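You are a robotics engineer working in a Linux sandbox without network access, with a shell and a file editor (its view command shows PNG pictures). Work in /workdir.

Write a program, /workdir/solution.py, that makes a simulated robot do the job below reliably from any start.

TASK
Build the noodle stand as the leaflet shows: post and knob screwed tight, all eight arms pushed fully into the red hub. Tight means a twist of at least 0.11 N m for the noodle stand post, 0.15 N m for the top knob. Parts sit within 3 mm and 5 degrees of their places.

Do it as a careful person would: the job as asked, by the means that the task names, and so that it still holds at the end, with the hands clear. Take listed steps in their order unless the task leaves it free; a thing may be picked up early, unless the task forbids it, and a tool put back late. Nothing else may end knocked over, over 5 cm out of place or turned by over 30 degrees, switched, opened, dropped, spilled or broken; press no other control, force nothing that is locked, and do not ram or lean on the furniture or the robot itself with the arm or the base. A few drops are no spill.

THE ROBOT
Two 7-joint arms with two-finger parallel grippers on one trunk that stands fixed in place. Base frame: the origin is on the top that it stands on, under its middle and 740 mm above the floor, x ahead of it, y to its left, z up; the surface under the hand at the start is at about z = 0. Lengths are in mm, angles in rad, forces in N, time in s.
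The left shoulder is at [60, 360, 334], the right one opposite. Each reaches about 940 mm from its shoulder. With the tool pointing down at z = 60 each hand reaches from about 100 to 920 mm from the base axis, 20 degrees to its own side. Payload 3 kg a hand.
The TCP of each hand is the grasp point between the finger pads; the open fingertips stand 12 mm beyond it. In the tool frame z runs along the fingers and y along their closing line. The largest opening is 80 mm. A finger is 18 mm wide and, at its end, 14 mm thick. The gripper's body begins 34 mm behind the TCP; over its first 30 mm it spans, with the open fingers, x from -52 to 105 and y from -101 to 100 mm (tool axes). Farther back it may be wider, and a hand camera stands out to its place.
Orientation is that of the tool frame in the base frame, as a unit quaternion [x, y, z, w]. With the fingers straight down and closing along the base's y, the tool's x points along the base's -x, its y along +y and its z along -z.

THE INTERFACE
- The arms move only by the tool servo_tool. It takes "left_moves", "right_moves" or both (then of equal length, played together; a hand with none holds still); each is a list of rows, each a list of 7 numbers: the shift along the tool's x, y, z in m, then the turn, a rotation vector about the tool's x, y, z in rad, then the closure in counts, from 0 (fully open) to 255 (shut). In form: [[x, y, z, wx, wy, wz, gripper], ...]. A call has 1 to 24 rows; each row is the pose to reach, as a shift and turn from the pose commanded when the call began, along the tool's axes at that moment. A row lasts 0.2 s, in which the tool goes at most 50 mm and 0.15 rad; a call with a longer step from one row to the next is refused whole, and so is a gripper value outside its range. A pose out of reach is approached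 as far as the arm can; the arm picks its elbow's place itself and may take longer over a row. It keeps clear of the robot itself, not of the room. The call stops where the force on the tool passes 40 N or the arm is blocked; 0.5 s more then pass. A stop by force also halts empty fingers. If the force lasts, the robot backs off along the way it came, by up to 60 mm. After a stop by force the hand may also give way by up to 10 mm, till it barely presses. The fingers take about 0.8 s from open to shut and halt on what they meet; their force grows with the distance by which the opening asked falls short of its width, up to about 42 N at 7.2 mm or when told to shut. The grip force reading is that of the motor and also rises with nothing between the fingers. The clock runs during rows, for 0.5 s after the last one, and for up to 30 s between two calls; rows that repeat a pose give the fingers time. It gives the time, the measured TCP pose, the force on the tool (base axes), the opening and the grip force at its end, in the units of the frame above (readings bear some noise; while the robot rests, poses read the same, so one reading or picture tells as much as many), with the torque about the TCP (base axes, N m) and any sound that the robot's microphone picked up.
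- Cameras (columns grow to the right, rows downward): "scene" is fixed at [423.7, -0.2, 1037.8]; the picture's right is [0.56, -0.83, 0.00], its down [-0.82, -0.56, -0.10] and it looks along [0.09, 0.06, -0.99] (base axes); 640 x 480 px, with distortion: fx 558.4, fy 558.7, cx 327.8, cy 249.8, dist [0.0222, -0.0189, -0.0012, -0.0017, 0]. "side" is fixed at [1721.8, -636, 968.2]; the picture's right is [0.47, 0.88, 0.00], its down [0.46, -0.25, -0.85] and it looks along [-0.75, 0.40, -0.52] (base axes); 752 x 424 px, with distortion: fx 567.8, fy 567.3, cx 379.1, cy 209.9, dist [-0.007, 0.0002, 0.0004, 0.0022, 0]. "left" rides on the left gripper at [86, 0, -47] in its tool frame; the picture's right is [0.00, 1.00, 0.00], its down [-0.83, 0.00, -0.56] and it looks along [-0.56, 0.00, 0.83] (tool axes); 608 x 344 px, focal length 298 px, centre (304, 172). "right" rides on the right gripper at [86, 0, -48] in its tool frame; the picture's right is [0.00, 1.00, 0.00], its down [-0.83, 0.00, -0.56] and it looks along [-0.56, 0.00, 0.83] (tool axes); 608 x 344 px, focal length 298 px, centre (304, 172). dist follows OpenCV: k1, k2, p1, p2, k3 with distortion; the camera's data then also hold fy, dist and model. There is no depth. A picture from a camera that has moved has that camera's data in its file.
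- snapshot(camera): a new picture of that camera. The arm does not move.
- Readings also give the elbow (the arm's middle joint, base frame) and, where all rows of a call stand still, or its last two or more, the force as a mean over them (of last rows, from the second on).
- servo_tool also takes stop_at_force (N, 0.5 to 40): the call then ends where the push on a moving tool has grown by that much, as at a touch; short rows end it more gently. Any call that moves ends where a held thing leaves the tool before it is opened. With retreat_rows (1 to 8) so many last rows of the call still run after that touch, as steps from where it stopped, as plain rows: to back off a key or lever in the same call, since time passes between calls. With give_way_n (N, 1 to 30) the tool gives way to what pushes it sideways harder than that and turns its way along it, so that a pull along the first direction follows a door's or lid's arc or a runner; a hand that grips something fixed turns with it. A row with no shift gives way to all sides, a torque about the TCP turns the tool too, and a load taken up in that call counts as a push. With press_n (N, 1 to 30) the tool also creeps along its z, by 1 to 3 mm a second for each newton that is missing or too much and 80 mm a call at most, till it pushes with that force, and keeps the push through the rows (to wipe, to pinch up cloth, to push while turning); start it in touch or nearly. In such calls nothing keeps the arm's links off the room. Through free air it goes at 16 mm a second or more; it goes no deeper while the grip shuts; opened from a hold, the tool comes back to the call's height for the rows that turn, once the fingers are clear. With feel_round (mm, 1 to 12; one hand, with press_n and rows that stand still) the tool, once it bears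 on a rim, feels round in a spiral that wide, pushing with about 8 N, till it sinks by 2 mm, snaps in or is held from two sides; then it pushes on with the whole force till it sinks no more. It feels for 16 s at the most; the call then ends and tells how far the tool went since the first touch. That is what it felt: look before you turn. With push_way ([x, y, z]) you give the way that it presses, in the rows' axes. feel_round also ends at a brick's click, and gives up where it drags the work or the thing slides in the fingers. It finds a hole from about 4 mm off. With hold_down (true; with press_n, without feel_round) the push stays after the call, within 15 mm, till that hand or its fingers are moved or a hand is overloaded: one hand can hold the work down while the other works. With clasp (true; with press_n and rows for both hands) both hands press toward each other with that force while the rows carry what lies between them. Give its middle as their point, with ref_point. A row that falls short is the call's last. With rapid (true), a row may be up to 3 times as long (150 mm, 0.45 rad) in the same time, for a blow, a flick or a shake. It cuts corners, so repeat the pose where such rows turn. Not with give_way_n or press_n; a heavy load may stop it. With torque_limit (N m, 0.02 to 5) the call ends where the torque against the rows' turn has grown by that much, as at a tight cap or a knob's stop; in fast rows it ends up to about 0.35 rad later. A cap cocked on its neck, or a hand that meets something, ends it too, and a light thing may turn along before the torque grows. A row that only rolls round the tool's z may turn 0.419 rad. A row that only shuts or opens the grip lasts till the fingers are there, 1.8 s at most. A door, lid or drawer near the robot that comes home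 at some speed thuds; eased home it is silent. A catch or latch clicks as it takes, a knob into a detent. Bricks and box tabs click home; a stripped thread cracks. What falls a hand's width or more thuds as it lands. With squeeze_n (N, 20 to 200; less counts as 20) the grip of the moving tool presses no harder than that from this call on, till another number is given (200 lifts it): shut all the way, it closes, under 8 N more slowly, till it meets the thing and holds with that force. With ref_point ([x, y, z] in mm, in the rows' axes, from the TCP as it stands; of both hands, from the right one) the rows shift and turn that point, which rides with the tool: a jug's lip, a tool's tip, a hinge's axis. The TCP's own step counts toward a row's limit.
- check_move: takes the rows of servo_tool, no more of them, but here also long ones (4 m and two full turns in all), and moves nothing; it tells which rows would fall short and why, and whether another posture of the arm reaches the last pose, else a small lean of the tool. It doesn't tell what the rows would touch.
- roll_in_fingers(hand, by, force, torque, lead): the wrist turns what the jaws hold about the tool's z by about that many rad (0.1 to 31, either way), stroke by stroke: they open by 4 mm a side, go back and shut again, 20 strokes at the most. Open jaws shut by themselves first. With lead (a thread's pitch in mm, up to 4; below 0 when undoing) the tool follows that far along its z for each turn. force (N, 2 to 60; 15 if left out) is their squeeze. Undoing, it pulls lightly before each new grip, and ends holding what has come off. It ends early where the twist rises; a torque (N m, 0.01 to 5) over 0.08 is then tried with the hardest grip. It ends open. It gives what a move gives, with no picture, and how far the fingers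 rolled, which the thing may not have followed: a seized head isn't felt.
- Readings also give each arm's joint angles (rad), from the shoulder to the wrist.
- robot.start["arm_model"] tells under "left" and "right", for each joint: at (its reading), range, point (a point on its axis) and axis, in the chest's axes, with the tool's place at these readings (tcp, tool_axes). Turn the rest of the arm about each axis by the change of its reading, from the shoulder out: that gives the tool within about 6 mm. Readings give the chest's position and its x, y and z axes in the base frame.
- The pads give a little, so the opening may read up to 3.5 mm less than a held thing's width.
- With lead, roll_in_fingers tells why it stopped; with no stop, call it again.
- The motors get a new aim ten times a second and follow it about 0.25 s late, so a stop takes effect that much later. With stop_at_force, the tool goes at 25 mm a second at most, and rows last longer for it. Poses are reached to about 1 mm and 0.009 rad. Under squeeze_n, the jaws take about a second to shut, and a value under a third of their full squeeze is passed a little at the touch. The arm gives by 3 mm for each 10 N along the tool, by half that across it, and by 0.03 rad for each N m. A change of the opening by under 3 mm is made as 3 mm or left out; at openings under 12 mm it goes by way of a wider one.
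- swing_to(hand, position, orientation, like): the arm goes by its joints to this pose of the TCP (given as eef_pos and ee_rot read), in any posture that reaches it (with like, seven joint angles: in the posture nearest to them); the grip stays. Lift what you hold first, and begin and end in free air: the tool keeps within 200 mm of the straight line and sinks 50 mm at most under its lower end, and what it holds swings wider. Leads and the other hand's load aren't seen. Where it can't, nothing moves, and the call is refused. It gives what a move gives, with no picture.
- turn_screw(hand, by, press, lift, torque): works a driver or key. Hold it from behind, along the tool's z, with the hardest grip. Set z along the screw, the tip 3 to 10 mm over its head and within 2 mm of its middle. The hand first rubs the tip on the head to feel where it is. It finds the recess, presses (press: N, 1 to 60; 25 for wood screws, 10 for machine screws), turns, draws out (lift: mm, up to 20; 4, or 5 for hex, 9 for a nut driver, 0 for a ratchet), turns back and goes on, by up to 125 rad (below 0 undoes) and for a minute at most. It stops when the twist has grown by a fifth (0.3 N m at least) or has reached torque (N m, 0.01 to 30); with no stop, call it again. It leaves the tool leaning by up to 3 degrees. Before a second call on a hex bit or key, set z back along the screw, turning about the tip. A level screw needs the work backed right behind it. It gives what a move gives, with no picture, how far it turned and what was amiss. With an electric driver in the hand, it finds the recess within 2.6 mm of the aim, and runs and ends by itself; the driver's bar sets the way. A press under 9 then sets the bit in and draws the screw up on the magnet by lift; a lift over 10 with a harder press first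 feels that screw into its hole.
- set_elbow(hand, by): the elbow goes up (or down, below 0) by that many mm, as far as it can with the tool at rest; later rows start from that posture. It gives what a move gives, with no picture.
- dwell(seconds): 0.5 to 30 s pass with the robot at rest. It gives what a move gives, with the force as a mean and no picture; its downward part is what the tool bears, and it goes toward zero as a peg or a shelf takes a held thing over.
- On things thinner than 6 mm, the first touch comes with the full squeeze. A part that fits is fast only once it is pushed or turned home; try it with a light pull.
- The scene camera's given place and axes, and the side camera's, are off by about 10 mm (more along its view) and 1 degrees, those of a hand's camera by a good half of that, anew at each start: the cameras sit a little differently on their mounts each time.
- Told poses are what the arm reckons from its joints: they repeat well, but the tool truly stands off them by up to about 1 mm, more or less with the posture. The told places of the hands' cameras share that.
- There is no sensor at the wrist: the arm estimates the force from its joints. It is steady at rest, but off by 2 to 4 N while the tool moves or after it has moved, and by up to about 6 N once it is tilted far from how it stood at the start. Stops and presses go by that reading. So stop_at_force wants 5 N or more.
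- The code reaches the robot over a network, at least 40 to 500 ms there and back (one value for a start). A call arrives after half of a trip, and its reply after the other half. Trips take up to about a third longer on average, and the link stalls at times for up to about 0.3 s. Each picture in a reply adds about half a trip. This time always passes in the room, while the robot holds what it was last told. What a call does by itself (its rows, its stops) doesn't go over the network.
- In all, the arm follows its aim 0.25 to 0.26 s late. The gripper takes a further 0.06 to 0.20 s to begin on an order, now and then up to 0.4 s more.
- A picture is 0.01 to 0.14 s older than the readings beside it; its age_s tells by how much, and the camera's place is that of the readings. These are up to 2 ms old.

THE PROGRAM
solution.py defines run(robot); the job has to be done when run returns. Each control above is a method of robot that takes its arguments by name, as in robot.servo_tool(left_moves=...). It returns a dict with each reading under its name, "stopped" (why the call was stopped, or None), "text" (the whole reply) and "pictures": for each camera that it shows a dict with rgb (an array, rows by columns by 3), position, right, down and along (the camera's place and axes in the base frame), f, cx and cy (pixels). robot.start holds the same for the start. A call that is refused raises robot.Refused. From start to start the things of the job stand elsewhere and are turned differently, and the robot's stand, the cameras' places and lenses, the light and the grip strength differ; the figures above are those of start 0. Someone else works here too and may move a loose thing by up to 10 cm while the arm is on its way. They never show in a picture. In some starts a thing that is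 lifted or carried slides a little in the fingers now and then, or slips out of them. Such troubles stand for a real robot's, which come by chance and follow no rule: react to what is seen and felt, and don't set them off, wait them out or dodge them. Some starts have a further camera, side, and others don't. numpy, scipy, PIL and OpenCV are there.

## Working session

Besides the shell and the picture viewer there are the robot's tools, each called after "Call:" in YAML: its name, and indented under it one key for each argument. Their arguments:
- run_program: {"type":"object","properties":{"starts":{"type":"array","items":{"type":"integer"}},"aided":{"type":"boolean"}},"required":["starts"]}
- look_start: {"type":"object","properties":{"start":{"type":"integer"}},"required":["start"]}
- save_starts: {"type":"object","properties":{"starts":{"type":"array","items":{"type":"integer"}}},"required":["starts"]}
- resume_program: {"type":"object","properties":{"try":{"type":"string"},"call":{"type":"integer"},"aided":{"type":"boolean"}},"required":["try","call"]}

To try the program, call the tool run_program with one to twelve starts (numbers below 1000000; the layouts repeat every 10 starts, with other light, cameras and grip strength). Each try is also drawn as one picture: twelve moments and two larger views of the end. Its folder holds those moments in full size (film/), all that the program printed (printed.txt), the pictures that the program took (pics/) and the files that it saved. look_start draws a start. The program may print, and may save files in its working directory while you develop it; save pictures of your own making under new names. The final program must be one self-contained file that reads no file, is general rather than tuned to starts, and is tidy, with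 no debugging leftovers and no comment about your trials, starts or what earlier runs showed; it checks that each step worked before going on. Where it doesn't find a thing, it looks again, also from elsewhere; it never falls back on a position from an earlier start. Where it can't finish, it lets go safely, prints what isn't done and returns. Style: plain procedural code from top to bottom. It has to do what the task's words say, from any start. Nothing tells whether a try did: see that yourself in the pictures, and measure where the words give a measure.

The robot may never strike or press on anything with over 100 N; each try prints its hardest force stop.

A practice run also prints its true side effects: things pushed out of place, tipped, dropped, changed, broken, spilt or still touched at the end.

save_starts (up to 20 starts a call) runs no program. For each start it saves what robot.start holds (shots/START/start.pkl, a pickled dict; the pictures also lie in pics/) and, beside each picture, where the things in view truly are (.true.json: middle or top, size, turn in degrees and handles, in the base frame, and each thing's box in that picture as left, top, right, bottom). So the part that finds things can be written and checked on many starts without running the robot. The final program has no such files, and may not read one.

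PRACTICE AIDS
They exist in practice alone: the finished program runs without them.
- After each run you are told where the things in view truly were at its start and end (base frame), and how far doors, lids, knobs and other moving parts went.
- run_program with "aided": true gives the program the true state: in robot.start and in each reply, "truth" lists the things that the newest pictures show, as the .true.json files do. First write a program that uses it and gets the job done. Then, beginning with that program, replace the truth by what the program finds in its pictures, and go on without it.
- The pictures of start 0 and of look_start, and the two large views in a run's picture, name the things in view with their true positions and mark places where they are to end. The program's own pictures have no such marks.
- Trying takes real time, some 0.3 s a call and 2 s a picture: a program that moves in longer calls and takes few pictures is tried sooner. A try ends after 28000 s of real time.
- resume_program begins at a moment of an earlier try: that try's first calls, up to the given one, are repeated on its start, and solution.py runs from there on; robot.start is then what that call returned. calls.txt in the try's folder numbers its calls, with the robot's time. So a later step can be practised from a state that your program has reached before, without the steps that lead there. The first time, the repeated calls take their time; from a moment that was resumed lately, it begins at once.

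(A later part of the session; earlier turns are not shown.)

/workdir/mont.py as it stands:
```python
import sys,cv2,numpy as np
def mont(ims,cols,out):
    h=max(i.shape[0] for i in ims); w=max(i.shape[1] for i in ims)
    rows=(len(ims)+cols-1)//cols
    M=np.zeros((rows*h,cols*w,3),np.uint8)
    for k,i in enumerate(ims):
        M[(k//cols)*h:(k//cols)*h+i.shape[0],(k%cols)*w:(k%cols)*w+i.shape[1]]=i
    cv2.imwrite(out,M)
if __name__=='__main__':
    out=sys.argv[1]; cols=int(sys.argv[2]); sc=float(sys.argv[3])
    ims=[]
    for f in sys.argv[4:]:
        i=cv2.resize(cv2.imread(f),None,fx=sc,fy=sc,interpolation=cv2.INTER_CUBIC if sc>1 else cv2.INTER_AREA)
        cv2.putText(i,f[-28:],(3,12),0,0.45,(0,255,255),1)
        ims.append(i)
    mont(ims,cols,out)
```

View /workdir/v/a.png

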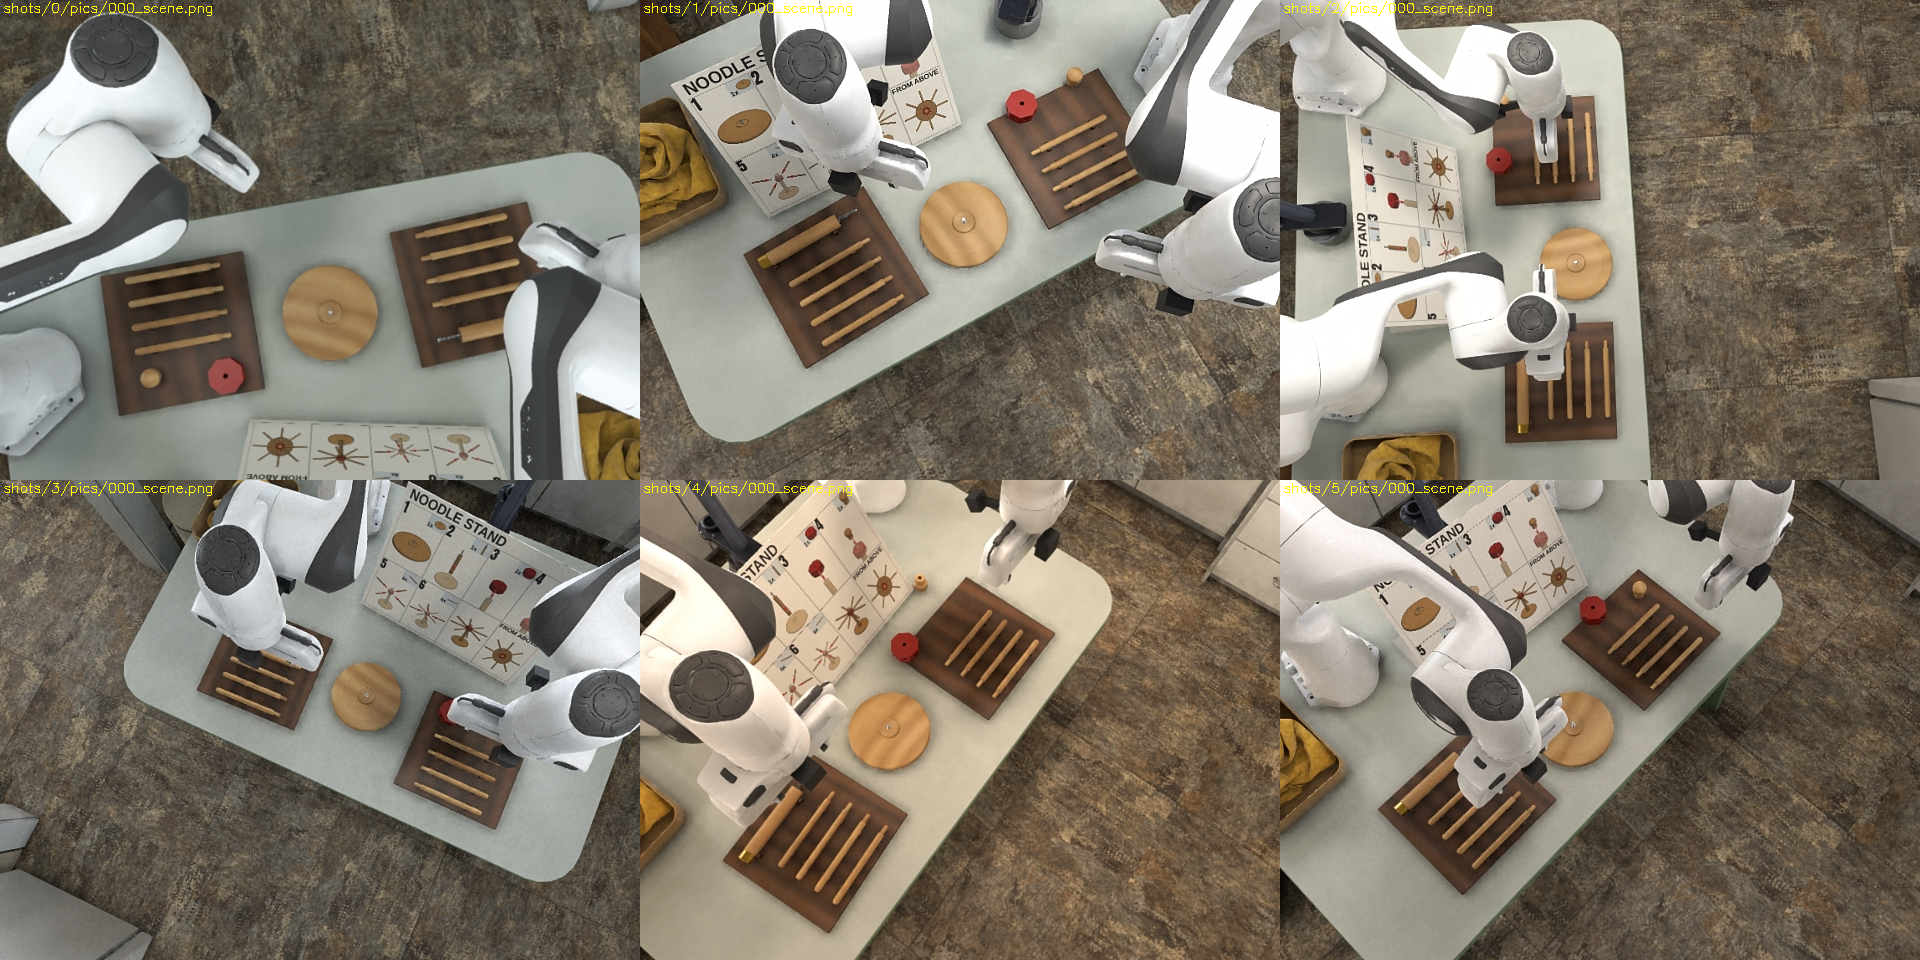

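View /workdir/v/b.png

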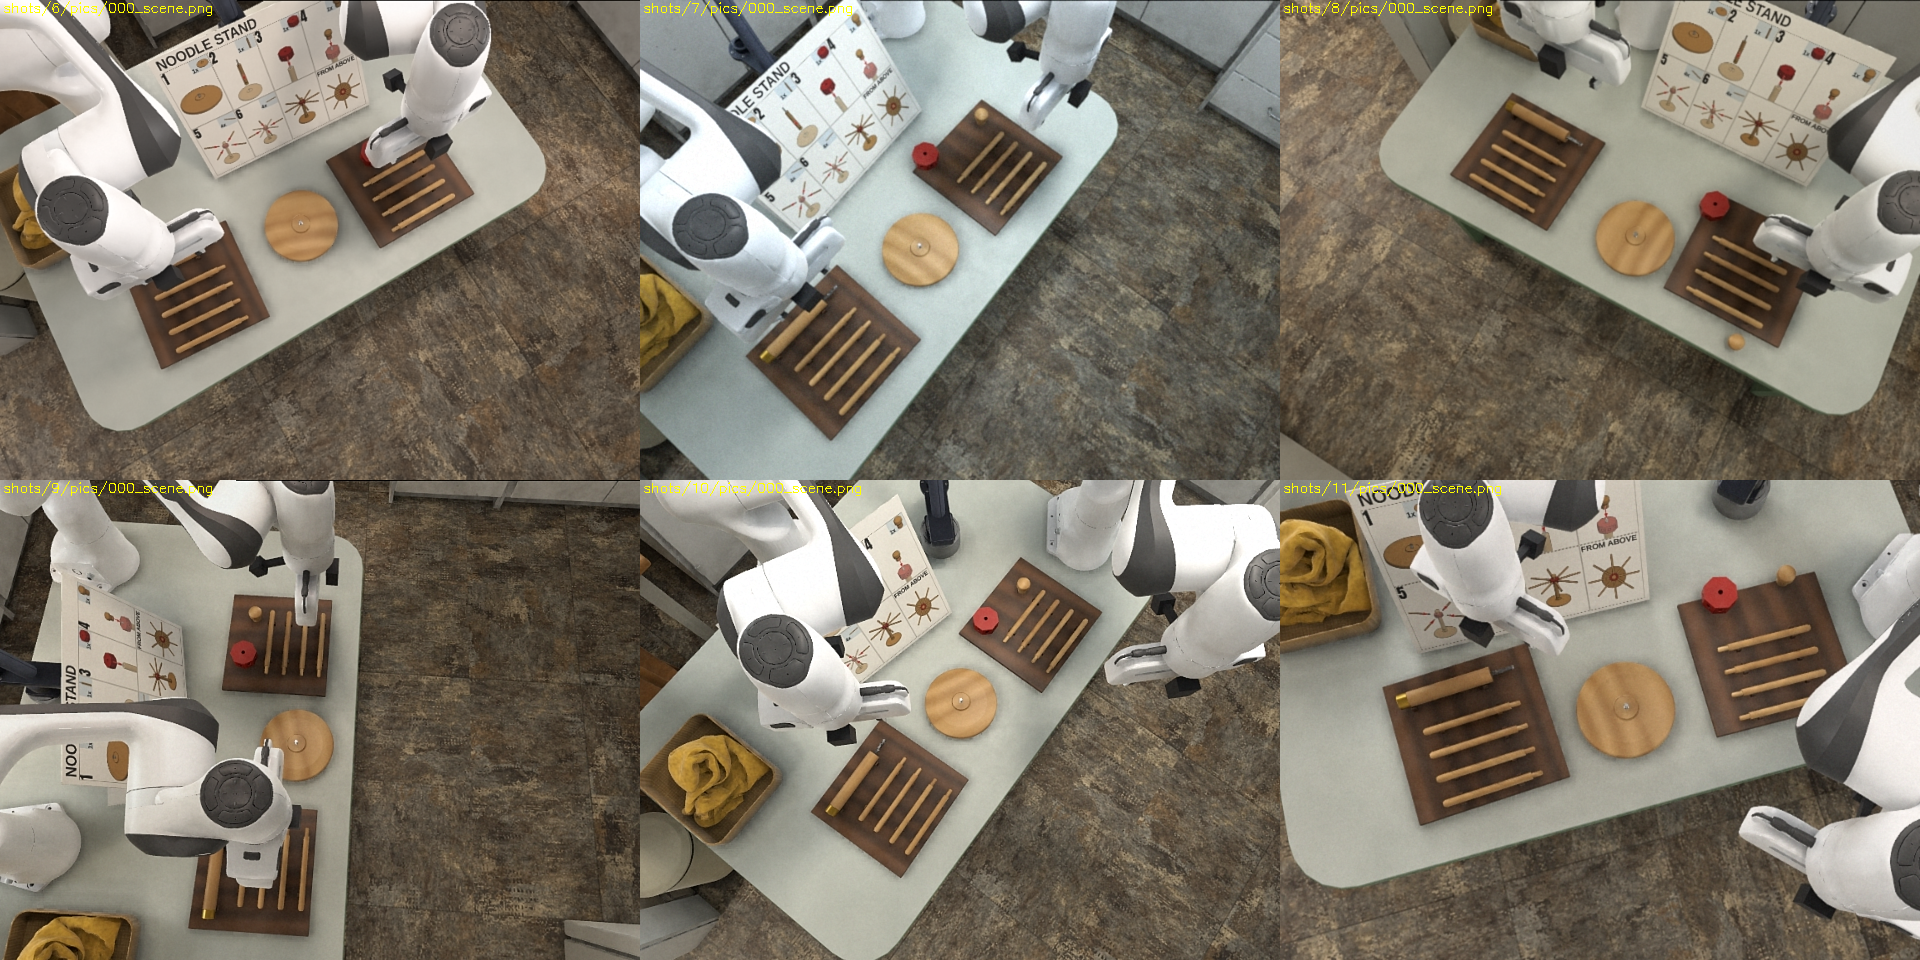

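View /workdir/v/c.png

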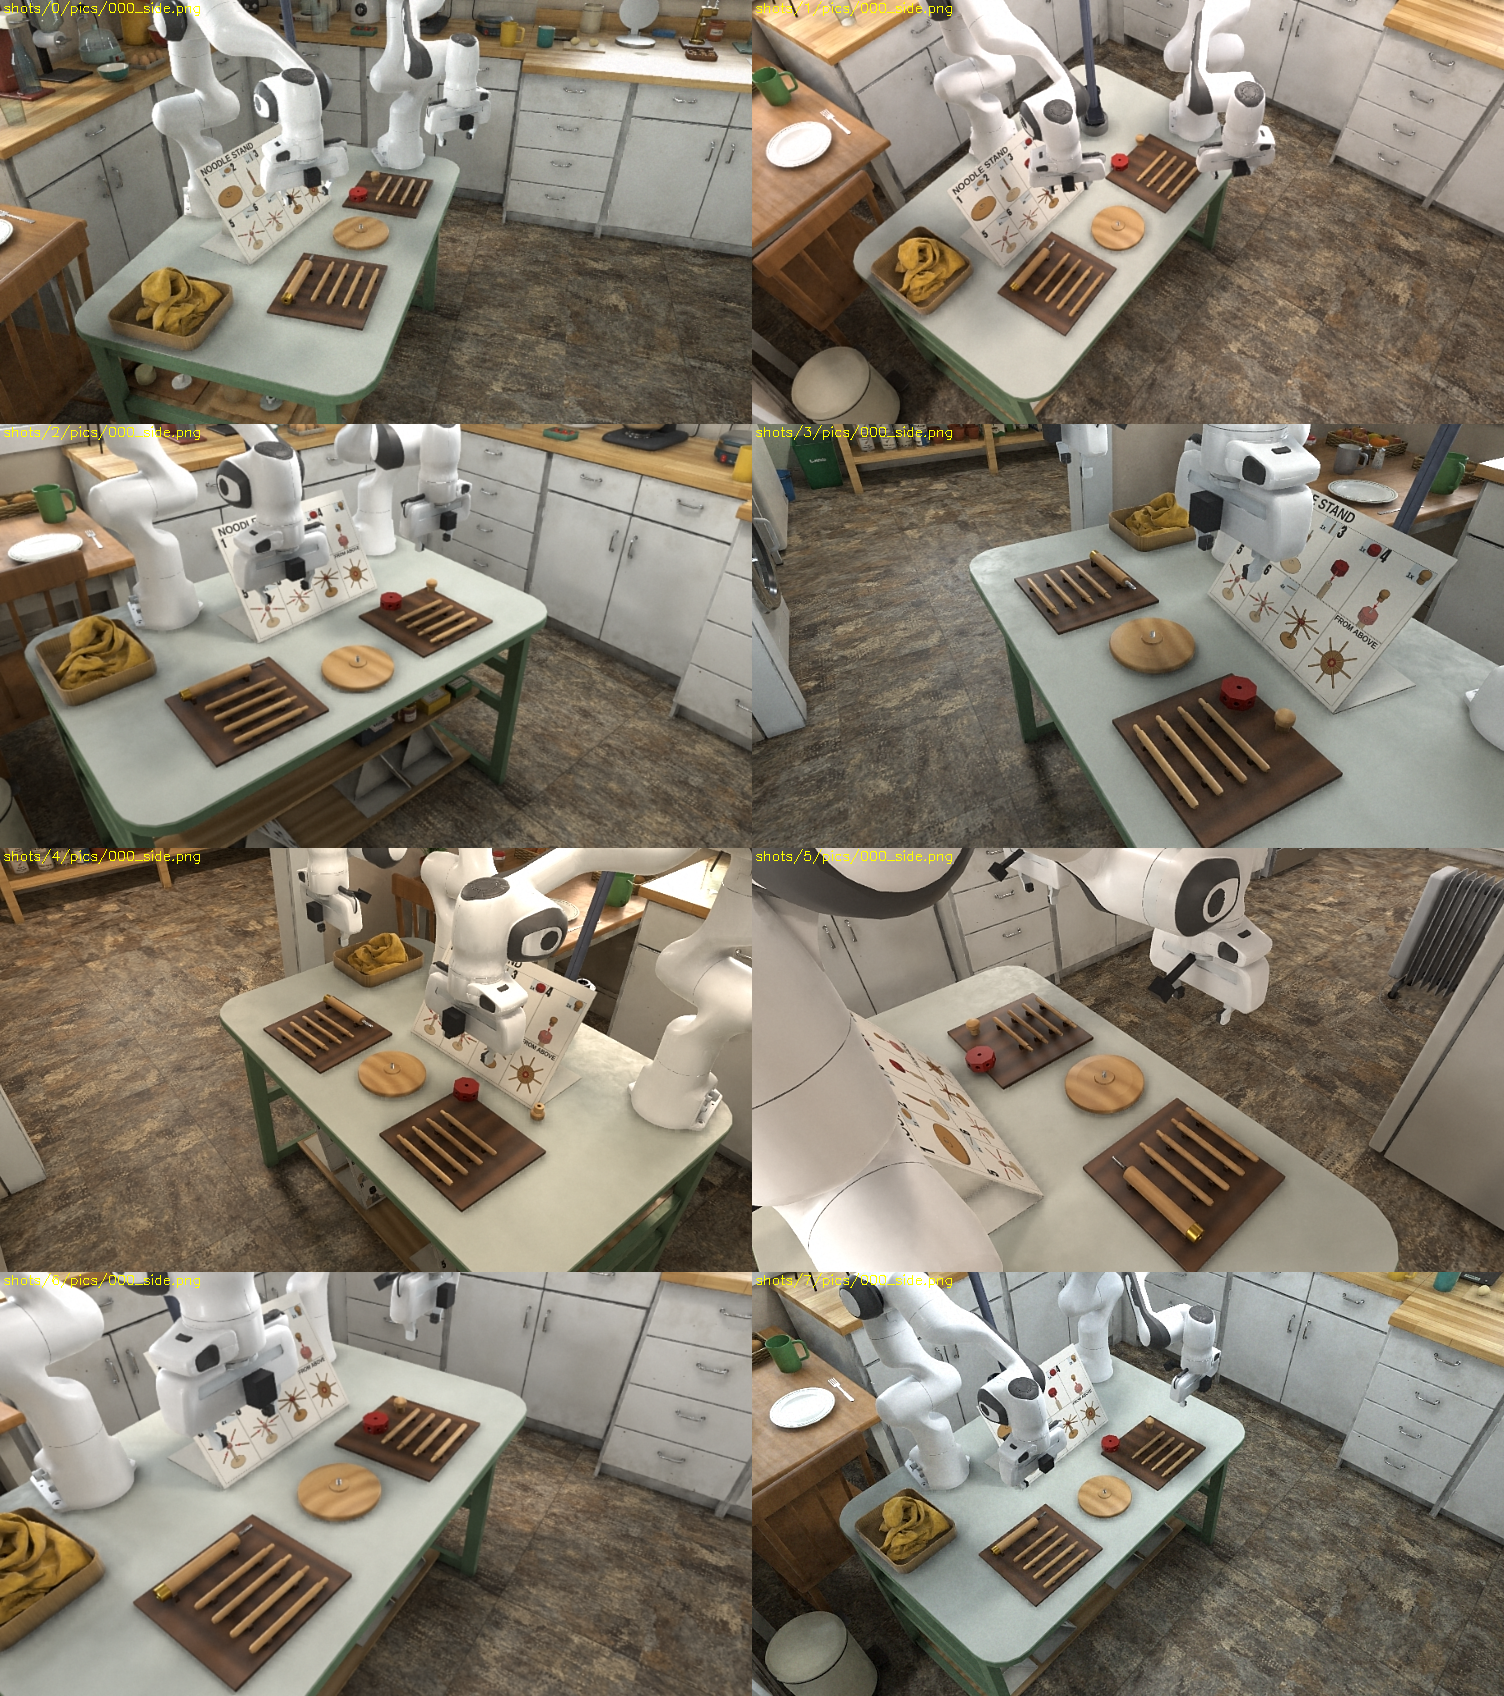

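```bash
cd /workdir; cat > tab.py <<'E'
import json,glob,pickle,sys
for s in map(int,sys.argv[1:]):
    T={}
    for f in glob.glob(f'shots/{s}/pics/*.true.json'):
        for t in json.load(open(f))['things']:
            T[(t['name'],tuple(t.get('centre',[])))]=t
    st=pickle.load(open(f'shots/{s}/start.pkl','rb'))
    print('==',s,list(st['pictures']),st['left_eef_pos'],st['right_eef_pos'],st['pictures']['scene']['position'])
    arms=[]
    for k,t in sorted(T.items()):
        if 'drying' in k[0]: arms.append((*map(int,t['centre']),int(t['yaw'])));continue
        print('  ',k[0][-12:],t['centre'],t.get('size') if s<1 or 'board' not in k[0] else '',t.get('yaw'),t.get('tilt'))
    print('   arms',arms)
E
python3 tab.py 0 1 2 3 4 5 6 7 8 9 10 11 14
```

```text
== 0 ['scene', 'right', 'left', 'side'] [509.9, 263.7, 293.8] [642.9, -245.3, 311.8] [ 4.2370e+02 -2.0000e-01  1.0378e+03]
   arm hub [242.0, 79.0, 22.0] [58.0, 58.0, 26.0] 135.0 0
   noodle board [626.0, -193.0, 13.0] [260.0, 250.0, 26.0] 138.0 0
   e stand foot [434.0, -7.0, 20.0] [170.0, 170.0, 40.0] 112.0 0
   e stand post [575.0, -256.0, 30.0] [26.0, 26.0, 200.0] 48.0 90
   noodle board [254.0, 191.0, 11.0] [260.0, 250.0, 21.0] 135.0 0
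   llow t-shirt [528.0, -574.0, 38.0] None None None
   top knob [166.0, 183.0, 28.0] [32.0, 32.0, 38.0] -173.0 0
   arms [(243, 174, 23, -135), (273, 204, 23, -135), (302, 233, 23, -135), (332, 263, 23, -135), (610, -205, 23, 48), (638, -174, 23, 48), (666, -143, 23, 48), (695, -112, 23, 48)]
== 1 ['scene', 'right', 'left', 'side'] [549.4, 325.1, 317.3] [508.2, -114.6, 287.6] [ 747.8  113.7 1051.9]
   arm hub [204.0, 63.0, 22.0] [58.0, 58.0, 26.0] -148.0 0
   noodle board [626.0, -183.0, 13.0]  138.0 0
   e stand foot [466.0, 20.0, 20.0] [170.0, 170.0, 40.0] -125.0 0
   tand leaflet [344.0, -260.0, 133.0] [420.0, 193.0, 265.0] 134.0 0
   e stand post [576.0, -247.0, 30.0] [26.0, 26.0, 200.0] 48.0 90
   top knob [117.0, 148.0, 28.0] [32.0, 32.0, 38.0] -59.0 0
   arms [(238, 168, 23, -136), (268, 198, 23, -136), (298, 227, 23, -136), (328, 257, 23, -136), (610, -195, 23, 48), (638, -164, 23, 48), (666, -133, 23, 48), (694, -102, 23, 48)]
== 2 ['scene', 'right', 'left', 'side'] [544.0, 132.0, 244.5] [529.6, -276.8, 244.8] [ 640.6 -317.2 1414.7]
   arm hub [404.0, 126.0, 22.0] [58.0, 58.0, 26.0] 178.0 0
   noodle board [521.0, -395.0, 13.0]  89.0 0
   e stand foot [572.0, -129.0, 20.0] [170.0, 170.0, 40.0] 12.0 0
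   tand leaflet [218.0, -46.0, 133.0] [420.0, 193.0, 265.0] 94.0 0
   e stand post [440.0, -398.0, 30.0] [26.0, 26.0, 200.0] -1.0 90
   noodle board [513.0, 152.0, 11.0]  90.0 0
   top knob [418.0, 270.0, 28.0] [32.0, 32.0, 38.0] -94.0 0
   arms [(493, 148, 23, -180), (501, -390, 23, -1), (535, 148, 23, -180), (543, -391, 23, -1), (577, 148, 23, -180), (585, -392, 23, -1), (619, 148, 23, -180), (627, -393, 23, -1)]
== 3 ['scene', 'right', 'left', 'side'] [519.2, 113.8, 319.4] [539.1, -305.6, 323.5] [ 709.3  -95.6 1024.5]
   arm hub [427.0, 85.0, 22.0] [58.0, 58.0, 26.0] 90.0 0
   noodle board [503.0, -380.0, 13.0]  92.0 0
   e stand foot [475.0, -120.0, 20.0] [170.0, 170.0, 40.0] 82.0 0
   tand leaflet [186.0, -11.0, 133.0] [420.0, 193.0, 265.0] 84.0 0
   e stand post [422.0, -387.0, 30.0] [26.0, 26.0, 200.0] 2.0 90
   noodle board [515.0, 155.0, 11.0]  90.0 0
   top knob [409.0, 176.0, 28.0] [32.0, 32.0, 38.0] 72.0 0
   arms [(483, -376, 23, 2), (495, 151, 23, 180), (525, -375, 23, 2), (537, 151, 23, 180), (567, -374, 23, 2), (579, 151, 23, 180), (609, -372, 23, 2), (621, 151, 23, 180)]
== 4 ['scene', 'right', 'left', 'side'] [567.3, 187.5, 316.6] [523.3, -304.5, 328.1] [ 816.7 -334.8 1042.3]
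   arm hub [397.0, 48.0, 22.0] [58.0, 58.0, 26.0] -140.0 0
   noodle board [512.0, -373.0, 13.0]  95.0 0
   e stand foot [488.0, -119.0, 20.0] [170.0, 170.0, 40.0] -86.0 0
   e stand post [432.0, -385.0, 30.0] [26.0, 26.0, 200.0] 5.0 90
   noodle board [515.0, 155.0, 11.0]  90.0 0
   top knob [321.0, 201.0, 19.0] [32.0, 32.0, 38.0] 171.0 180
   arms [(492, -371, 23, 5), (495, 151, 23, 180), (534, -367, 23, 5), (537, 151, 23, 180), (576, -364, 23, 5), (579, 151, 23, 180), (618, -361, 23, 5), (621, 151, 23, 180)]
== 5 ['scene', 'right', 'left', 'side'] [611.2, 213.7, 299.9] [570.5, -287.7, 277.3] [ 899.1 -451.1 1303.6]
   arm hub [346.0, 123.0, 22.0] [58.0, 58.0, 26.0] 93.0 0
   noodle board [465.0, -375.0, 13.0]  90.0 0
   e stand foot [508.0, -111.0, 20.0] [170.0, 170.0, 40.0] 106.0 0
   e stand post [384.0, -380.0, 30.0] [26.0, 26.0, 200.0] 0.0 90
   noodle board [465.0, 155.0, 11.0]  90.0 0
   top knob [389.0, 232.0, 28.0] [32.0, 32.0, 38.0] -155.0 0
   arms [(445, -371, 23, 0), (445, 151, 23, -180), (487, -371, 23, 0), (487, 151, 23, -180), (529, -371, 23, 0), (529, 151, 23, -180), (571, -371, 23, 0), (571, 151, 23, -180)]
== 6 ['scene', 'right', 'left', 'side'] [554.6, 121.6, 292.8] [534.5, -337.9, 311.8] [ 781.7 -189.6 1022.7]
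   arm hub [437.0, 129.0, 22.0] [58.0, 58.0, 26.0] -88.0 0
   noodle board [514.0, -389.0, 13.0]  86.0 0
   e stand foot [501.0, -105.0, 20.0] [170.0, 170.0, 40.0] -107.0 0
   tand leaflet [210.0, -11.0, 133.0] [420.0, 193.0, 265.0] 87.0 0
   e stand post [433.0, -389.0, 30.0] [26.0, 26.0, 200.0] -4.0 90
   noodle board [515.0, 155.0, 11.0]  90.0 0
   top knob [449.0, 223.0, 28.0] [32.0, 32.0, 38.0] 4.0 0
   arms [(494, -384, 23, -4), (495, 151, 23, 180), (536, -387, 23, -4), (537, 151, 23, 180), (578, -390, 23, -4), (579, 151, 23, 180), (620, -393, 23, -4), (621, 151, 23, 180)]
== 7 ['scene', 'right', 'left', 'side'] [600.4, 221.6, 252.6] [493.8, -324.9, 275.3] [ 808.  -308.3 1005.6]
   arm hub [390.0, 76.0, 22.0] [58.0, 58.0, 26.0] -111.0 0
   noodle board [520.0, -380.0, 13.0]  87.0 0
   e stand foot [523.0, -104.0, 20.0] [170.0, 170.0, 40.0] -173.0 0
   tand leaflet [203.0, -37.0, 133.0] [420.0, 193.0, 265.0] 91.0 0
   e stand post [439.0, -381.0, 30.0] [26.0, 26.0, 200.0] -3.0 90
   noodle board [513.0, 158.0, 11.0]  89.0 0
   top knob [430.0, 238.0, 28.0] [32.0, 32.0, 38.0] 9.0 0
   arms [(492, 155, 23, 179), (500, -375, 23, -3), (534, 154, 23, 179), (542, -376, 23, -3), (576, 153, 23, 179), (584, -378, 23, -3), (618, 152, 23, 179), (626, -380, 23, -3)]
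== 8 ['scene', 'right', 'left', 'side'] [564.0, 164.9, 244.4] [475.7, -315.4, 337.5] [870.6 -24.2 979.5]
   arm hub [430.0, -10.0, 22.0] [58.0, 58.0, 26.0] -52.0 0
   noodle board [519.0, -430.0, 13.0]  88.0 0
   e stand foot [572.0, -128.0, 20.0] [170.0, 170.0, 40.0] 1.0 0
   e stand post [438.0, -432.0, 30.0] [26.0, 26.0, 200.0] -2.0 90
   noodle board [515.0, 105.0, 11.0]  90.0 0
   top knob [674.0, 152.0, 19.0] [32.0, 32.0, 38.0] -26.0 0
   arms [(495, 101, 23, 180), (499, -425, 23, -2), (537, 101, 23, 180), (541, -427, 23, -2), (579, 101, 23, 180), (583, -428, 23, -2), (621, 101, 23, 180), (625, -430, 23, -2)]
== 9 ['scene', 'right', 'left', 'side'] [604.6, 148.9, 256.0] [574.3, -297.0, 301.5] [ 673.6 -354.3 1033.1]
   arm hub [437.0, 113.0, 22.0] [58.0, 58.0, 26.0] 75.0 0
   noodle board [515.0, -375.0, 13.0]  90.0 0
   e stand foot [582.0, -100.0, 20.0] [170.0, 170.0, 40.0] 108.0 0
   e stand post [434.0, -380.0, 30.0] [26.0, 26.0, 200.0] 0.0 90
   noodle board [515.0, 155.0, 11.0]  90.0 0
   top knob [455.0, 219.0, 28.0] [32.0, 32.0, 38.0] 100.0 0
   arms [(495, -371, 23, 0), (495, 151, 23, -180), (537, -371, 23, 0), (537, 151, 23, -180), (579, -371, 23, 0), (579, 151, 23, -180), (621, -371, 23, 0), (621, 151, 23, -180)]
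== 10 ['scene', 'right', 'left', 'side'] [518.7, 308.3, 328.0] [522.6, -192.5, 328.5] [ 709.2  -30.5 1010.6]
   arm hub [242.0, 79.0, 22.0] [58.0, 58.0, 26.0] 135.0 0
   noodle board [626.0, -193.0, 13.0]  138.0 0
   e stand foot [434.0, -7.0, 20.0] [170.0, 170.0, 40.0] 112.0 0
   tand leaflet [234.0, -226.0, 133.0] [420.0, 193.0, 265.0] 123.0 0
   e stand post [575.0, -257.0, 30.0] [26.0, 26.0, 200.0] 48.0 90
   noodle board [255.0, 191.0, 11.0]  135.0 0
   top knob [166.0, 183.0, 28.0] [32.0, 32.0, 38.0] -173.0 0
   arms [(243, 174, 23, -135), (273, 203, 23, -135), (302, 233, 23, -135), (332, 263, 23, -135), (610, -206, 23, 48), (638, -175, 23, 48), (666, -144, 23, 48), (695, -113, 23, 48)]
== 11 ['scene', 'right', 'left', 'side'] [595.7, 328.9, 318.9] [502.9, -163.1, 253.9] [ 727.5  131.5 1056. ]
   arm hub [204.0, 63.0, 22.0] [58.0, 58.0, 26.0] -148.0 0
   noodle board [626.0, -183.0, 13.0]  138.0 0
   e stand foot [466.0, 20.0, 20.0] [170.0, 170.0, 40.0] -125.0 0
   tand leaflet [344.0, -260.0, 133.0] [420.0, 193.0, 265.0] 134.0 0
   e stand post [576.0, -247.0, 30.0] [26.0, 26.0, 200.0] 48.0 90
   top knob [117.0, 148.0, 28.0] [32.0, 32.0, 38.0] -59.0 0
   arms [(238, 168, 23, -136), (268, 198, 23, -136), (298, 227, 23, -136), (328, 257, 23, -136), (610, -195, 23, 48), (638, -164, 23, 48), (666, -133, 23, 48), (694, -102, 23, 48)]
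== 14 ['scene', 'right', 'left', 'side'] [546.5, 223.3, 335.7] [502.1, -247.7, 246.4] [ 921.2 -253.6 1023.5]
   arm hub [397.0, 48.0, 22.0] [58.0, 58.0, 26.0] -140.0 0
   noodle board [512.0, -373.0, 13.0]  95.0 0
   e stand foot [488.0, -119.0, 20.0] [170.0, 170.0, 40.0] -86.0 0
   tand leaflet [226.0, -29.0, 133.0] [420.0, 193.0, 265.0] 92.0 0
   e stand post [432.0, -385.0, 30.0] [26.0, 26.0, 200.0] 5.0 90
   noodle board [515.0, 155.0, 11.0]  90.0 0
   top knob [321.0, 201.0, 19.0] [32.0, 32.0, 38.0] 171.0 180
   arms [(492, -371, 23, 5), (495, 151, 23, 180), (534, -367, 23, 5), (537, 151, 23, 180), (576, -364, 23, 5), (579, 151, 23, 180), (617, -361, 23, 5), (621, 151, 23, 180)]
```

```bash
cd /workdir; python3 -c "
import cv2
a=cv2.imread('shots/3/pics/000_scene.png')[0:210,350:600]
b=cv2.imread('shots/8/pics/000_scene.png')[0:190,350:620]
from mont import mont
mont([cv2.resize(x,None,fx=3.6,fy=3.6,interpolation=cv2.INTER_CUBIC) for x in (a,b)],2,'v/a.png')
"
```

```text
(no output)
```

View /workdir/v/a.png

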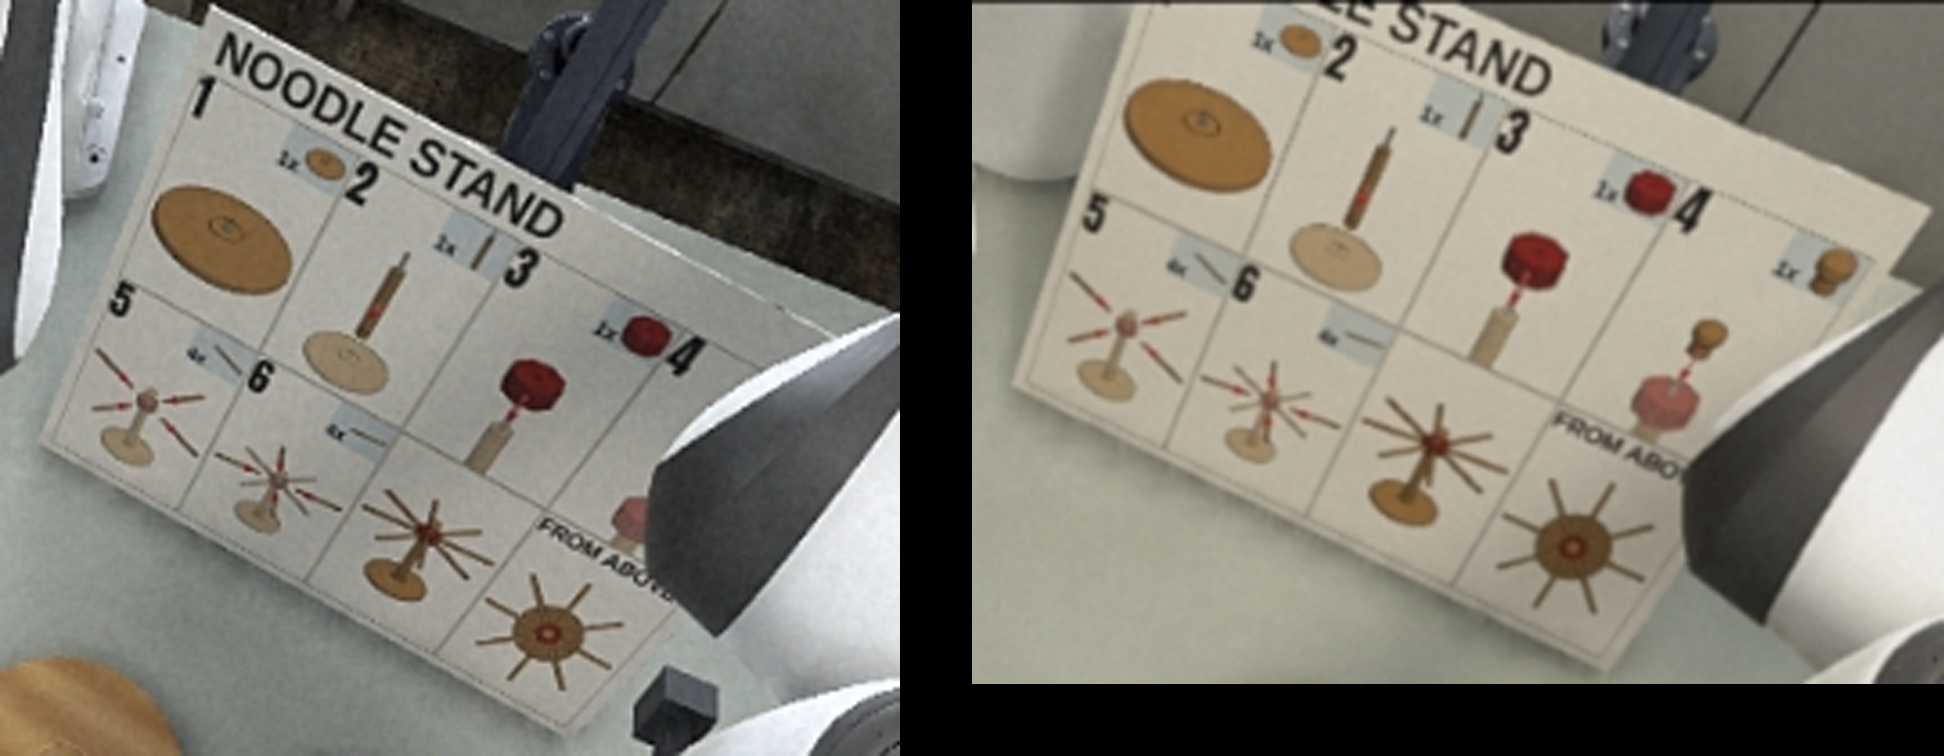

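Call:
look_start:
  start: 4

```text
time_s: 0.0
left_eef_pos: [567.3, 187.5, 316.6]
left_ee_rot: [0.0, 1.0, 0.0, 0.0]
left_contact_force: [0.0, 0.0, 0.0]
left_wrist_torque: [0.0, 0.0, 0.0]
left_gripper_width: 80.2
left_finger_force: 0.0
left_joint angles: [0.251, -0.019, 0.077, 2.133, 0.002, 1.028, 0.326]
left_elbow: [132.2, 335.1, 652.0]
right_eef_pos: [523.3, -304.5, 328.1]
right_ee_rot: [0.0, 1.0, -0.001, 0.0]
right_contact_force: [0.0, 0.0, 0.0]
right_wrist_torque: [0.0, 0.0, 0.0]
right_gripper_width: 80.2
right_finger_force: 0.0
right_joint angles: [0.038, -0.237, 0.079, 2.344, 0.019, 1.035, 0.103]
right_elbow: [66.0, -353.0, 660.8]
chest position: [-0.2, -0.1, 334.0]
chest axes: [[1.0, 0.0, 0.0], [0.0, 1.0, 0.0], [0.0, 0.0, 1.0]]
pictures: runs/002_start4/pics/000_scene.png, runs/002_start4/pics/000_right.png, runs/002_start4/pics/000_left.png, runs/002_start4/pics/000_side.png
```

```bash
cd /workdir; cat > lib0.py <<'E'
import numpy as np, math, pickle
from scipy.spatial.transform import Rotation as Rot
S={'r':None,'last':None,'cmd':{},'grip':{'left':0,'right':0},'log':[]}
def unit(v):
    v=np.asarray(v,float); return v/np.linalg.norm(v)
def pose(h,r=None):
    r=r or S['last']
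    return np.array(r[h+'_eef_pos'],float),Rot.from_quat(r[h+'_ee_rot']).as_matrix()
def init(robot):
    S['r']=robot; S['last']=robot.start
    for h in('left','right'): S['cmd'][h]=pose(h)
def note(r):
    S['last']=r; return r
def frame(z,x):
    z=unit(z); x=np.asarray(x,float); x=unit(x-z*(x@z)); return np.column_stack([x,np.cross(z,x),z])
def move(h,p,R,grip=None,step=45,turn=0.14,hold=0,sync=False,**kw):
    if grip is not None: S['grip'][h]=grip
    g=S['grip'][h]
    if sync: S['cmd'][h]=pose(h)
    p=np.asarray(p,float)
    p0,R0=S['cmd'][h]
    rv=Rot.from_matrix(R0.T@R).as_rotvec()
    n=max(1,math.ceil(np.linalg.norm(p-p0)/step),math.ceil(np.linalg.norm(rv)/turn))
    path=[(p0+(p-p0)*k/n,R0@Rot.from_rotvec(rv*k/n).as_matrix()) for k in range(1,n+1)]
    path+=[path[-1]]*hold
    while path:
        part,path=path[:20],path[20:]
        p0,R0=S['cmd'][h]
        rows=[[*map(float,R0.T@(a-p0)/1000),*map(float,Rot.from_matrix(R0.T@B).as_rotvec()),g] for a,B in part]
        r=note(S['r'].servo_tool(**{h+'_moves':rows},**kw))
        S['cmd'][h]=part[-1]
        if r['stopped'] or kw.get('press_n'):
            S['cmd'][h]=pose(h); break
    return r
def swing(h,p,R,like=None):
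    kw={} if like is None else {'like':list(map(float,like))}
    r=note(S['r'].swing_to(hand=h,position=list(map(float,p)),orientation=list(map(float,Rot.from_matrix(R).as_quat())),**kw))
    S['cmd'][h]=(np.array(p,float),R); return r
def look_pose(P,az,el,D):
    """camera looks at P along azimuth az, el degrees below the horizon, from D away"""
    a=math.radians(az); hd=np.array([math.cos(a),math.sin(a),0])
    e=math.radians(el); d=hd*math.cos(e)-np.array([0,0,math.sin(e)])
    e2=math.radians(el+34.2); z=hd*math.cos(e2)-np.array([0,0,math.sin(e2)])
    x=-(hd*math.sin(e2)+np.array([0,0,math.cos(e2)]))
    R=frame(z,x)
    return np.array(P)-d*D-R@np.array([86,0,-47.]),R
def snap(c):
    r=note(S['r'].snapshot(camera=c)); return r['pictures'][c]
E
cat > solution.py <<'E'
import sys,os,time
print(os.getcwd(),os.listdir('.'),os.path.exists('/workdir/lib0.py'))
E
cat lib0.py >> solution.py; cat >> solution.py <<'E'
def run(robot):
    init(robot)
    T={t['name']:t for t in robot.start['truth']} if isinstance(robot.start['truth'],list) else robot.start['truth']
    print(T.keys())
    hub=np.array([427,85,22.]); knob=np.array([409,176,28.]); foot=np.array([475,-120,30.]); post=np.array([422,-387,30.])
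    def go(h,P,az,el,D):
        p,R=look_pose(P,az,el,D); t=time.time()
        r=move(h,p,R); print(h,P,az,el,D,'->',p.round(1),r[h+'_eef_pos'],r['stopped'],list(r['pictures']),r['time_s'],time.time()-t)
        print(r['text'])
        if h not in r['pictures']: snap(h)
    go('left',hub,0,80,200)
    go('left',hub,0,60,140)
    go('left',hub,-30,40,130)
    go('left',knob,-30,45,130)
    go('left',np.array([495,100,23.]),0,70,130)
    move('left',[500,250,300],frame([0,0,-1],[-1,0,0]))
    go('right',post,0,70,220)
    go('right',post+[0,80,0],0,70,130)
    go('right',post+[0,-100,0],45,50,130)
    go('right',post+[0,-100,0],90,35,130)
    go('right',foot,45,60,250)
    go('right',foot,45,45,130)
E
```

```text
(no output)
```

Call:
run_program:
  starts: [3]
  aided: true

```text
start 3: the program ran to its end; ended at 23 s after 23 calls; force stops 0; side effects: none; picture: runs/003_start3/film.png
truly, at the start (base frame, mm): noodle stand foot middle [475.0, -120.0, 20.0], turned 82.0 degrees; arm hub middle [427.0, 85.0, 22.0], turned 90.0 degrees; drying arm middle [609.0, -372.0, 23.0], turned 2.0 degrees; drying arm middle [567.0, -374.0, 23.0], turned 2.0 degrees; drying arm middle [525.0, -375.0, 23.0], turned 2.0 degrees; drying arm middle [483.0, -376.0, 23.0], turned 2.0 degrees; drying arm middle [621.0, 151.0, 23.0], turned 180.0 degrees; drying arm middle [579.0, 151.0, 23.0], turned 180.0 degrees; drying arm middle [537.0, 151.0, 23.0], turned 180.0 degrees; drying arm middle [495.0, 151.0, 23.0], turned 180.0 degrees; noodle stand post middle [422.0, -387.0, 30.0], turned 2.0 degrees; top knob middle [409.0, 176.0, 28.0], turned 72.0 degrees; right noodle board middle [515.0, 155.0, 11.0], turned 90.0 degrees; left noodle board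 middle [503.0, -380.0, 13.0], turned 92.0 degrees; noodle stand leaflet middle [186.0, -11.0, 133.0], turned 84.0 degrees
truly, at the end (base frame, mm): noodle stand foot middle [475.0, -120.0, 20.0], turned 82.0 degrees; arm hub middle [427.0, 85.0, 22.0], turned 90.0 degrees; drying arm middle [609.0, -372.0, 23.0], turned 2.0 degrees; drying arm middle [567.0, -374.0, 23.0], turned 2.0 degrees; drying arm middle [525.0, -375.0, 23.0], turned 2.0 degrees; drying arm middle [483.0, -376.0, 23.0], turned 2.0 degrees; drying arm middle [621.0, 151.0, 23.0], turned 180.0 degrees; drying arm middle [579.0, 151.0, 23.0], turned 180.0 degrees; drying arm middle [537.0, 151.0, 23.0], turned 180.0 degrees; drying arm middle [495.0, 151.0, 23.0], turned 180.0 degrees; noodle stand post middle [422.0, -387.0, 30.0], turned 2.0 degrees; top knob middle [409.0, 176.0, 28.0], turned 72.0 degrees; left noodle board middle [503.0, -380.0, 13.0], turned 92.0 degrees; right noodle board middle [515.0, 155.0, 11.0], turned 90.0 degrees; noodle stand leaflet middle [186.0, -11.0, 133.0], turned 84.0 degrees
t_wrist_torque: [-0.04, -0.39, 0.09]
left_gripper_width: 80.0
left_finger_force: 0.0
left_joint angles: [0.031, -0.25, 0.208, 2.428, 0.061, 0.958, 0.197]
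left_elbow: [60.0, 343.0, 660.0]
right_eef_pos: [421.8, -496.7, 90.8]
right_ee_rot: [0.696, -0.695, -0.129, -0.127]
right_contact_force: [-0.2, 0.0, 1.6]
right_wrist_torque: [0.03, -0.1, -0.08]
right_gripper_width: 80.0
right_finger_force: 0.1
right_joint angles: [-0.511, 0.133, 0.077, 2.63, 0.569, 0.618, -2.512]
right_elbow: [171.0, -415.0, 636.0]
right joints allow a turn about the tool's z of: [4.538, -1.047]
chest position: [0.0, -0.2, 333.9]
chest axes: [[1.0, 0.0, 0.0], [0.0, 1.0, 0.0], [0.0, 0.0, 1.0]]
right [ 475. -120.   30.] 45 60 250 -> [ 444.8 -150.2  193.3] [444.2, -150.2, 193.5] None [] 20.8 0.8900434970855713
time_s: 20.8
left_eef_pos: [499.6, 250.2, 299.6]
left_ee_rot: [0.0, 1.0, 0.001, 0.0]
left_contact_force: [-1.1, 0.7, 1.3]
left_wrist_torque: [-0.1, -0.4, 0.07]
left_gripper_width: 80.0
left_finger_force: 0.2
left_joint angles: [0.031, -0.25, 0.208, 2.428, 0.061, 0.958, 0.197]
left_elbow: [60.0, 343.0, 660.0]
right_eef_pos: [444.2, -150.2, 193.5]
right_ee_rot: [-0.382, 0.923, -0.014, -0.036]
right_contact_force: [-1.8, -0.6, 1.0]
right_wrist_torque: [0.05, -0.17, -0.08]
right_gripper_width: 80.0
right_finger_force: 0.0
right_joint angles: [-0.197, -0.089, 0.707, 2.534, 0.054, 0.749, -0.319]
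right_elbow: [104.0, -314.1, 654.2]
right joints allow a turn about the tool's z of: [2.967, -3.316]
chest position: [0.0, -0.2, 333.9]
chest axes: [[1.0, 0.0001, 0.0], [-0.0001, 1.0, 0.0], [0.0, 0.0, 1.0]]
right [ 475. -120.   30.] 45 45 130 -> [ 476.  -119.    91.9] [475.6, -118.7, 91.4] None [] 22.4 0.5172891616821289
time_s: 22.4
left_eef_pos: [499.7, 250.2, 299.6]
left_ee_rot: [0.0, 1.0, 0.001, 0.0]
left_contact_force: [-0.6, 0.8, 0.6]
left_wrist_torque: [-0.1, -0.38, 0.04]
left_gripper_width: 80.0
left_finger_force: 0.0
left_joint angles: [0.031, -0.25, 0.208, 2.428, 0.061, 0.958, 0.197]
left_elbow: [60.0, 343.0, 660.0]
right_eef_pos: [475.6, -118.7, 91.4]
right_ee_rot: [-0.38, 0.92, 0.037, 0.087]
right_contact_force: [-0.6, -0.1, 0.4]
right_wrist_torque: [0.12, -0.2, 0.07]
right_gripper_width: 80.0
right_finger_force: 0.0
right_joint angles: [-0.091, 0.309, 0.51, 2.55, -0.478, 0.164, 0.07]
right_elbow: [228.1, -334.9, 613.0]
right joints allow a turn about the tool's z of: [3.142, -4.189]
chest position: [0.1, -0.2, 333.9]
chest axes: [[1.0, 0.0001, 0.0], [-0.0001, 1.0, 0.0], [0.0, 0.0, 1.0]]
```

```bash
cd /workdir; ls runs/003_start3 runs/003_start3/*/; head -30 runs/003_start3/printed.txt; cat runs/003_start3/calls.txt | cut -c1-150; python3 mont.py v/a.png 3 1 $(ls runs/003_start3/pics/*.png | grep -v 000_)
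```

```text
runs/003_start3:
calls.txt
film
film.png
pics
printed.txt
solution.py

runs/003_start3/film/:
00_0s.png
01_0s.png
02_5s.png
03_5s.png
04_11s.png
05_11s.png
06_16s.png
07_16s.png
08_22s.png
09_22s.png
10_23s.png
11_23s.png

runs/003_start3/pics/:
000_left.json
000_left.png
000_right.json
000_right.png
000_scene.json
000_scene.png
000_side.json
000_side.png
002_left.json
002_left.png
004_left.json
004_left.png
007_left.json
007_left.png
009_left.json
009_left.png
011_left.json
011_left.png
015_right.json
015_right.png
017_right.json
017_right.png
020_right.json
020_right.png
022_right.json
022_right.png
024_right.json
024_right.png
027_right.json
027_right.png
/workdir/runs/003_start3 ['.link', 'solution.py', 'printed.txt', 'pics'] True
dict_keys(['noodle stand foot', 'arm hub', 'drying arm', 'noodle stand post', 'top knob', 'right noodle board', 'left noodle board', 'noodle stand leaflet'])
left [427.  85.  22.] 0 80 200 -> [451.4  85.  140.8] [451.2, 84.9, 140.9] None [] 1.6 0.4528930187225342
time_s: 1.6
left_eef_pos: [451.2, 84.9, 140.9]
left_ee_rot: [0.0, 0.978, -0.001, -0.21]
left_contact_force: [-0.2, 1.2, -0.6]
left_wrist_torque: [0.0, -0.18, 0.12]
left_gripper_width: 80.0
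left_finger_force: 0.0
left_joint angles: [0.37, 0.286, 0.175, 2.196, 0.195, 1.038, 0.417]
left_elbow: [210.9, 286.0, 614.2]
right_eef_pos: [539.1, -305.7, 323.5]
right_ee_rot: [0.0, 1.0, 0.0, 0.0]
right_contact_force: [-0.2, 0.0, 0.1]
right_wrist_torque: [0.06, 0.01, 0.02]
right_gripper_width: 80.0
right_finger_force: 0.0
right_joint angles: [0.045, -0.185, 0.065, 2.302, 0.014, 1.025, 0.101]
right_elbow: [83.1, -354.0, 660.1]
left joints allow a turn about the tool's z of: [4.887, -1.745]
chest position: [0.0, -0.2, 333.9]
chest axes: [[1.0, 0.0, 0.0], [0.0, 1.0, 0.0], [0.0, 0.0, 1.0]]
left [427.  85.  22.] 0 60 140 -> [439.3  85.   90.1] [439.1, 84.9, 90.3] None [] 3.2 0.41207456588745117
time_s: 3.2
left_eef_pos: [439.1, 84.9, 90.3]
left_ee_rot: [0.001, 0.999, -0.002, -0.038]
left_contact_force: [1.3, 0.8, -0.2]
left_wrist_torque: [-0.13, 0.05, 0.19]
left_gripper_width: 80.0
1 1.6 s servo_tool
2 1.8 s snapshot
3 3.2 s servo_tool
4 3.4 s snapshot
5 5.1 s servo_tool
6 5.2 s snapshot
7 6.5 s servo_tool
8 6.6 s snapshot
9 8.4 s servo_tool
10 8.5 s snapshot
11 10.5 s servo_tool
12 12.2 s servo_tool
13 12.3 s snapshot
14 13.7 s servo_tool
15 13.8 s snapshot
16 16.0 s servo_tool
17 16.2 s snapshot
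18 18.1 s servo_tool
19 18.3 s snapshot
20 20.8 s servo_tool
21 20.9 s snapshot
22 22.4 s servo_tool
23 22.6 s snapshot
```

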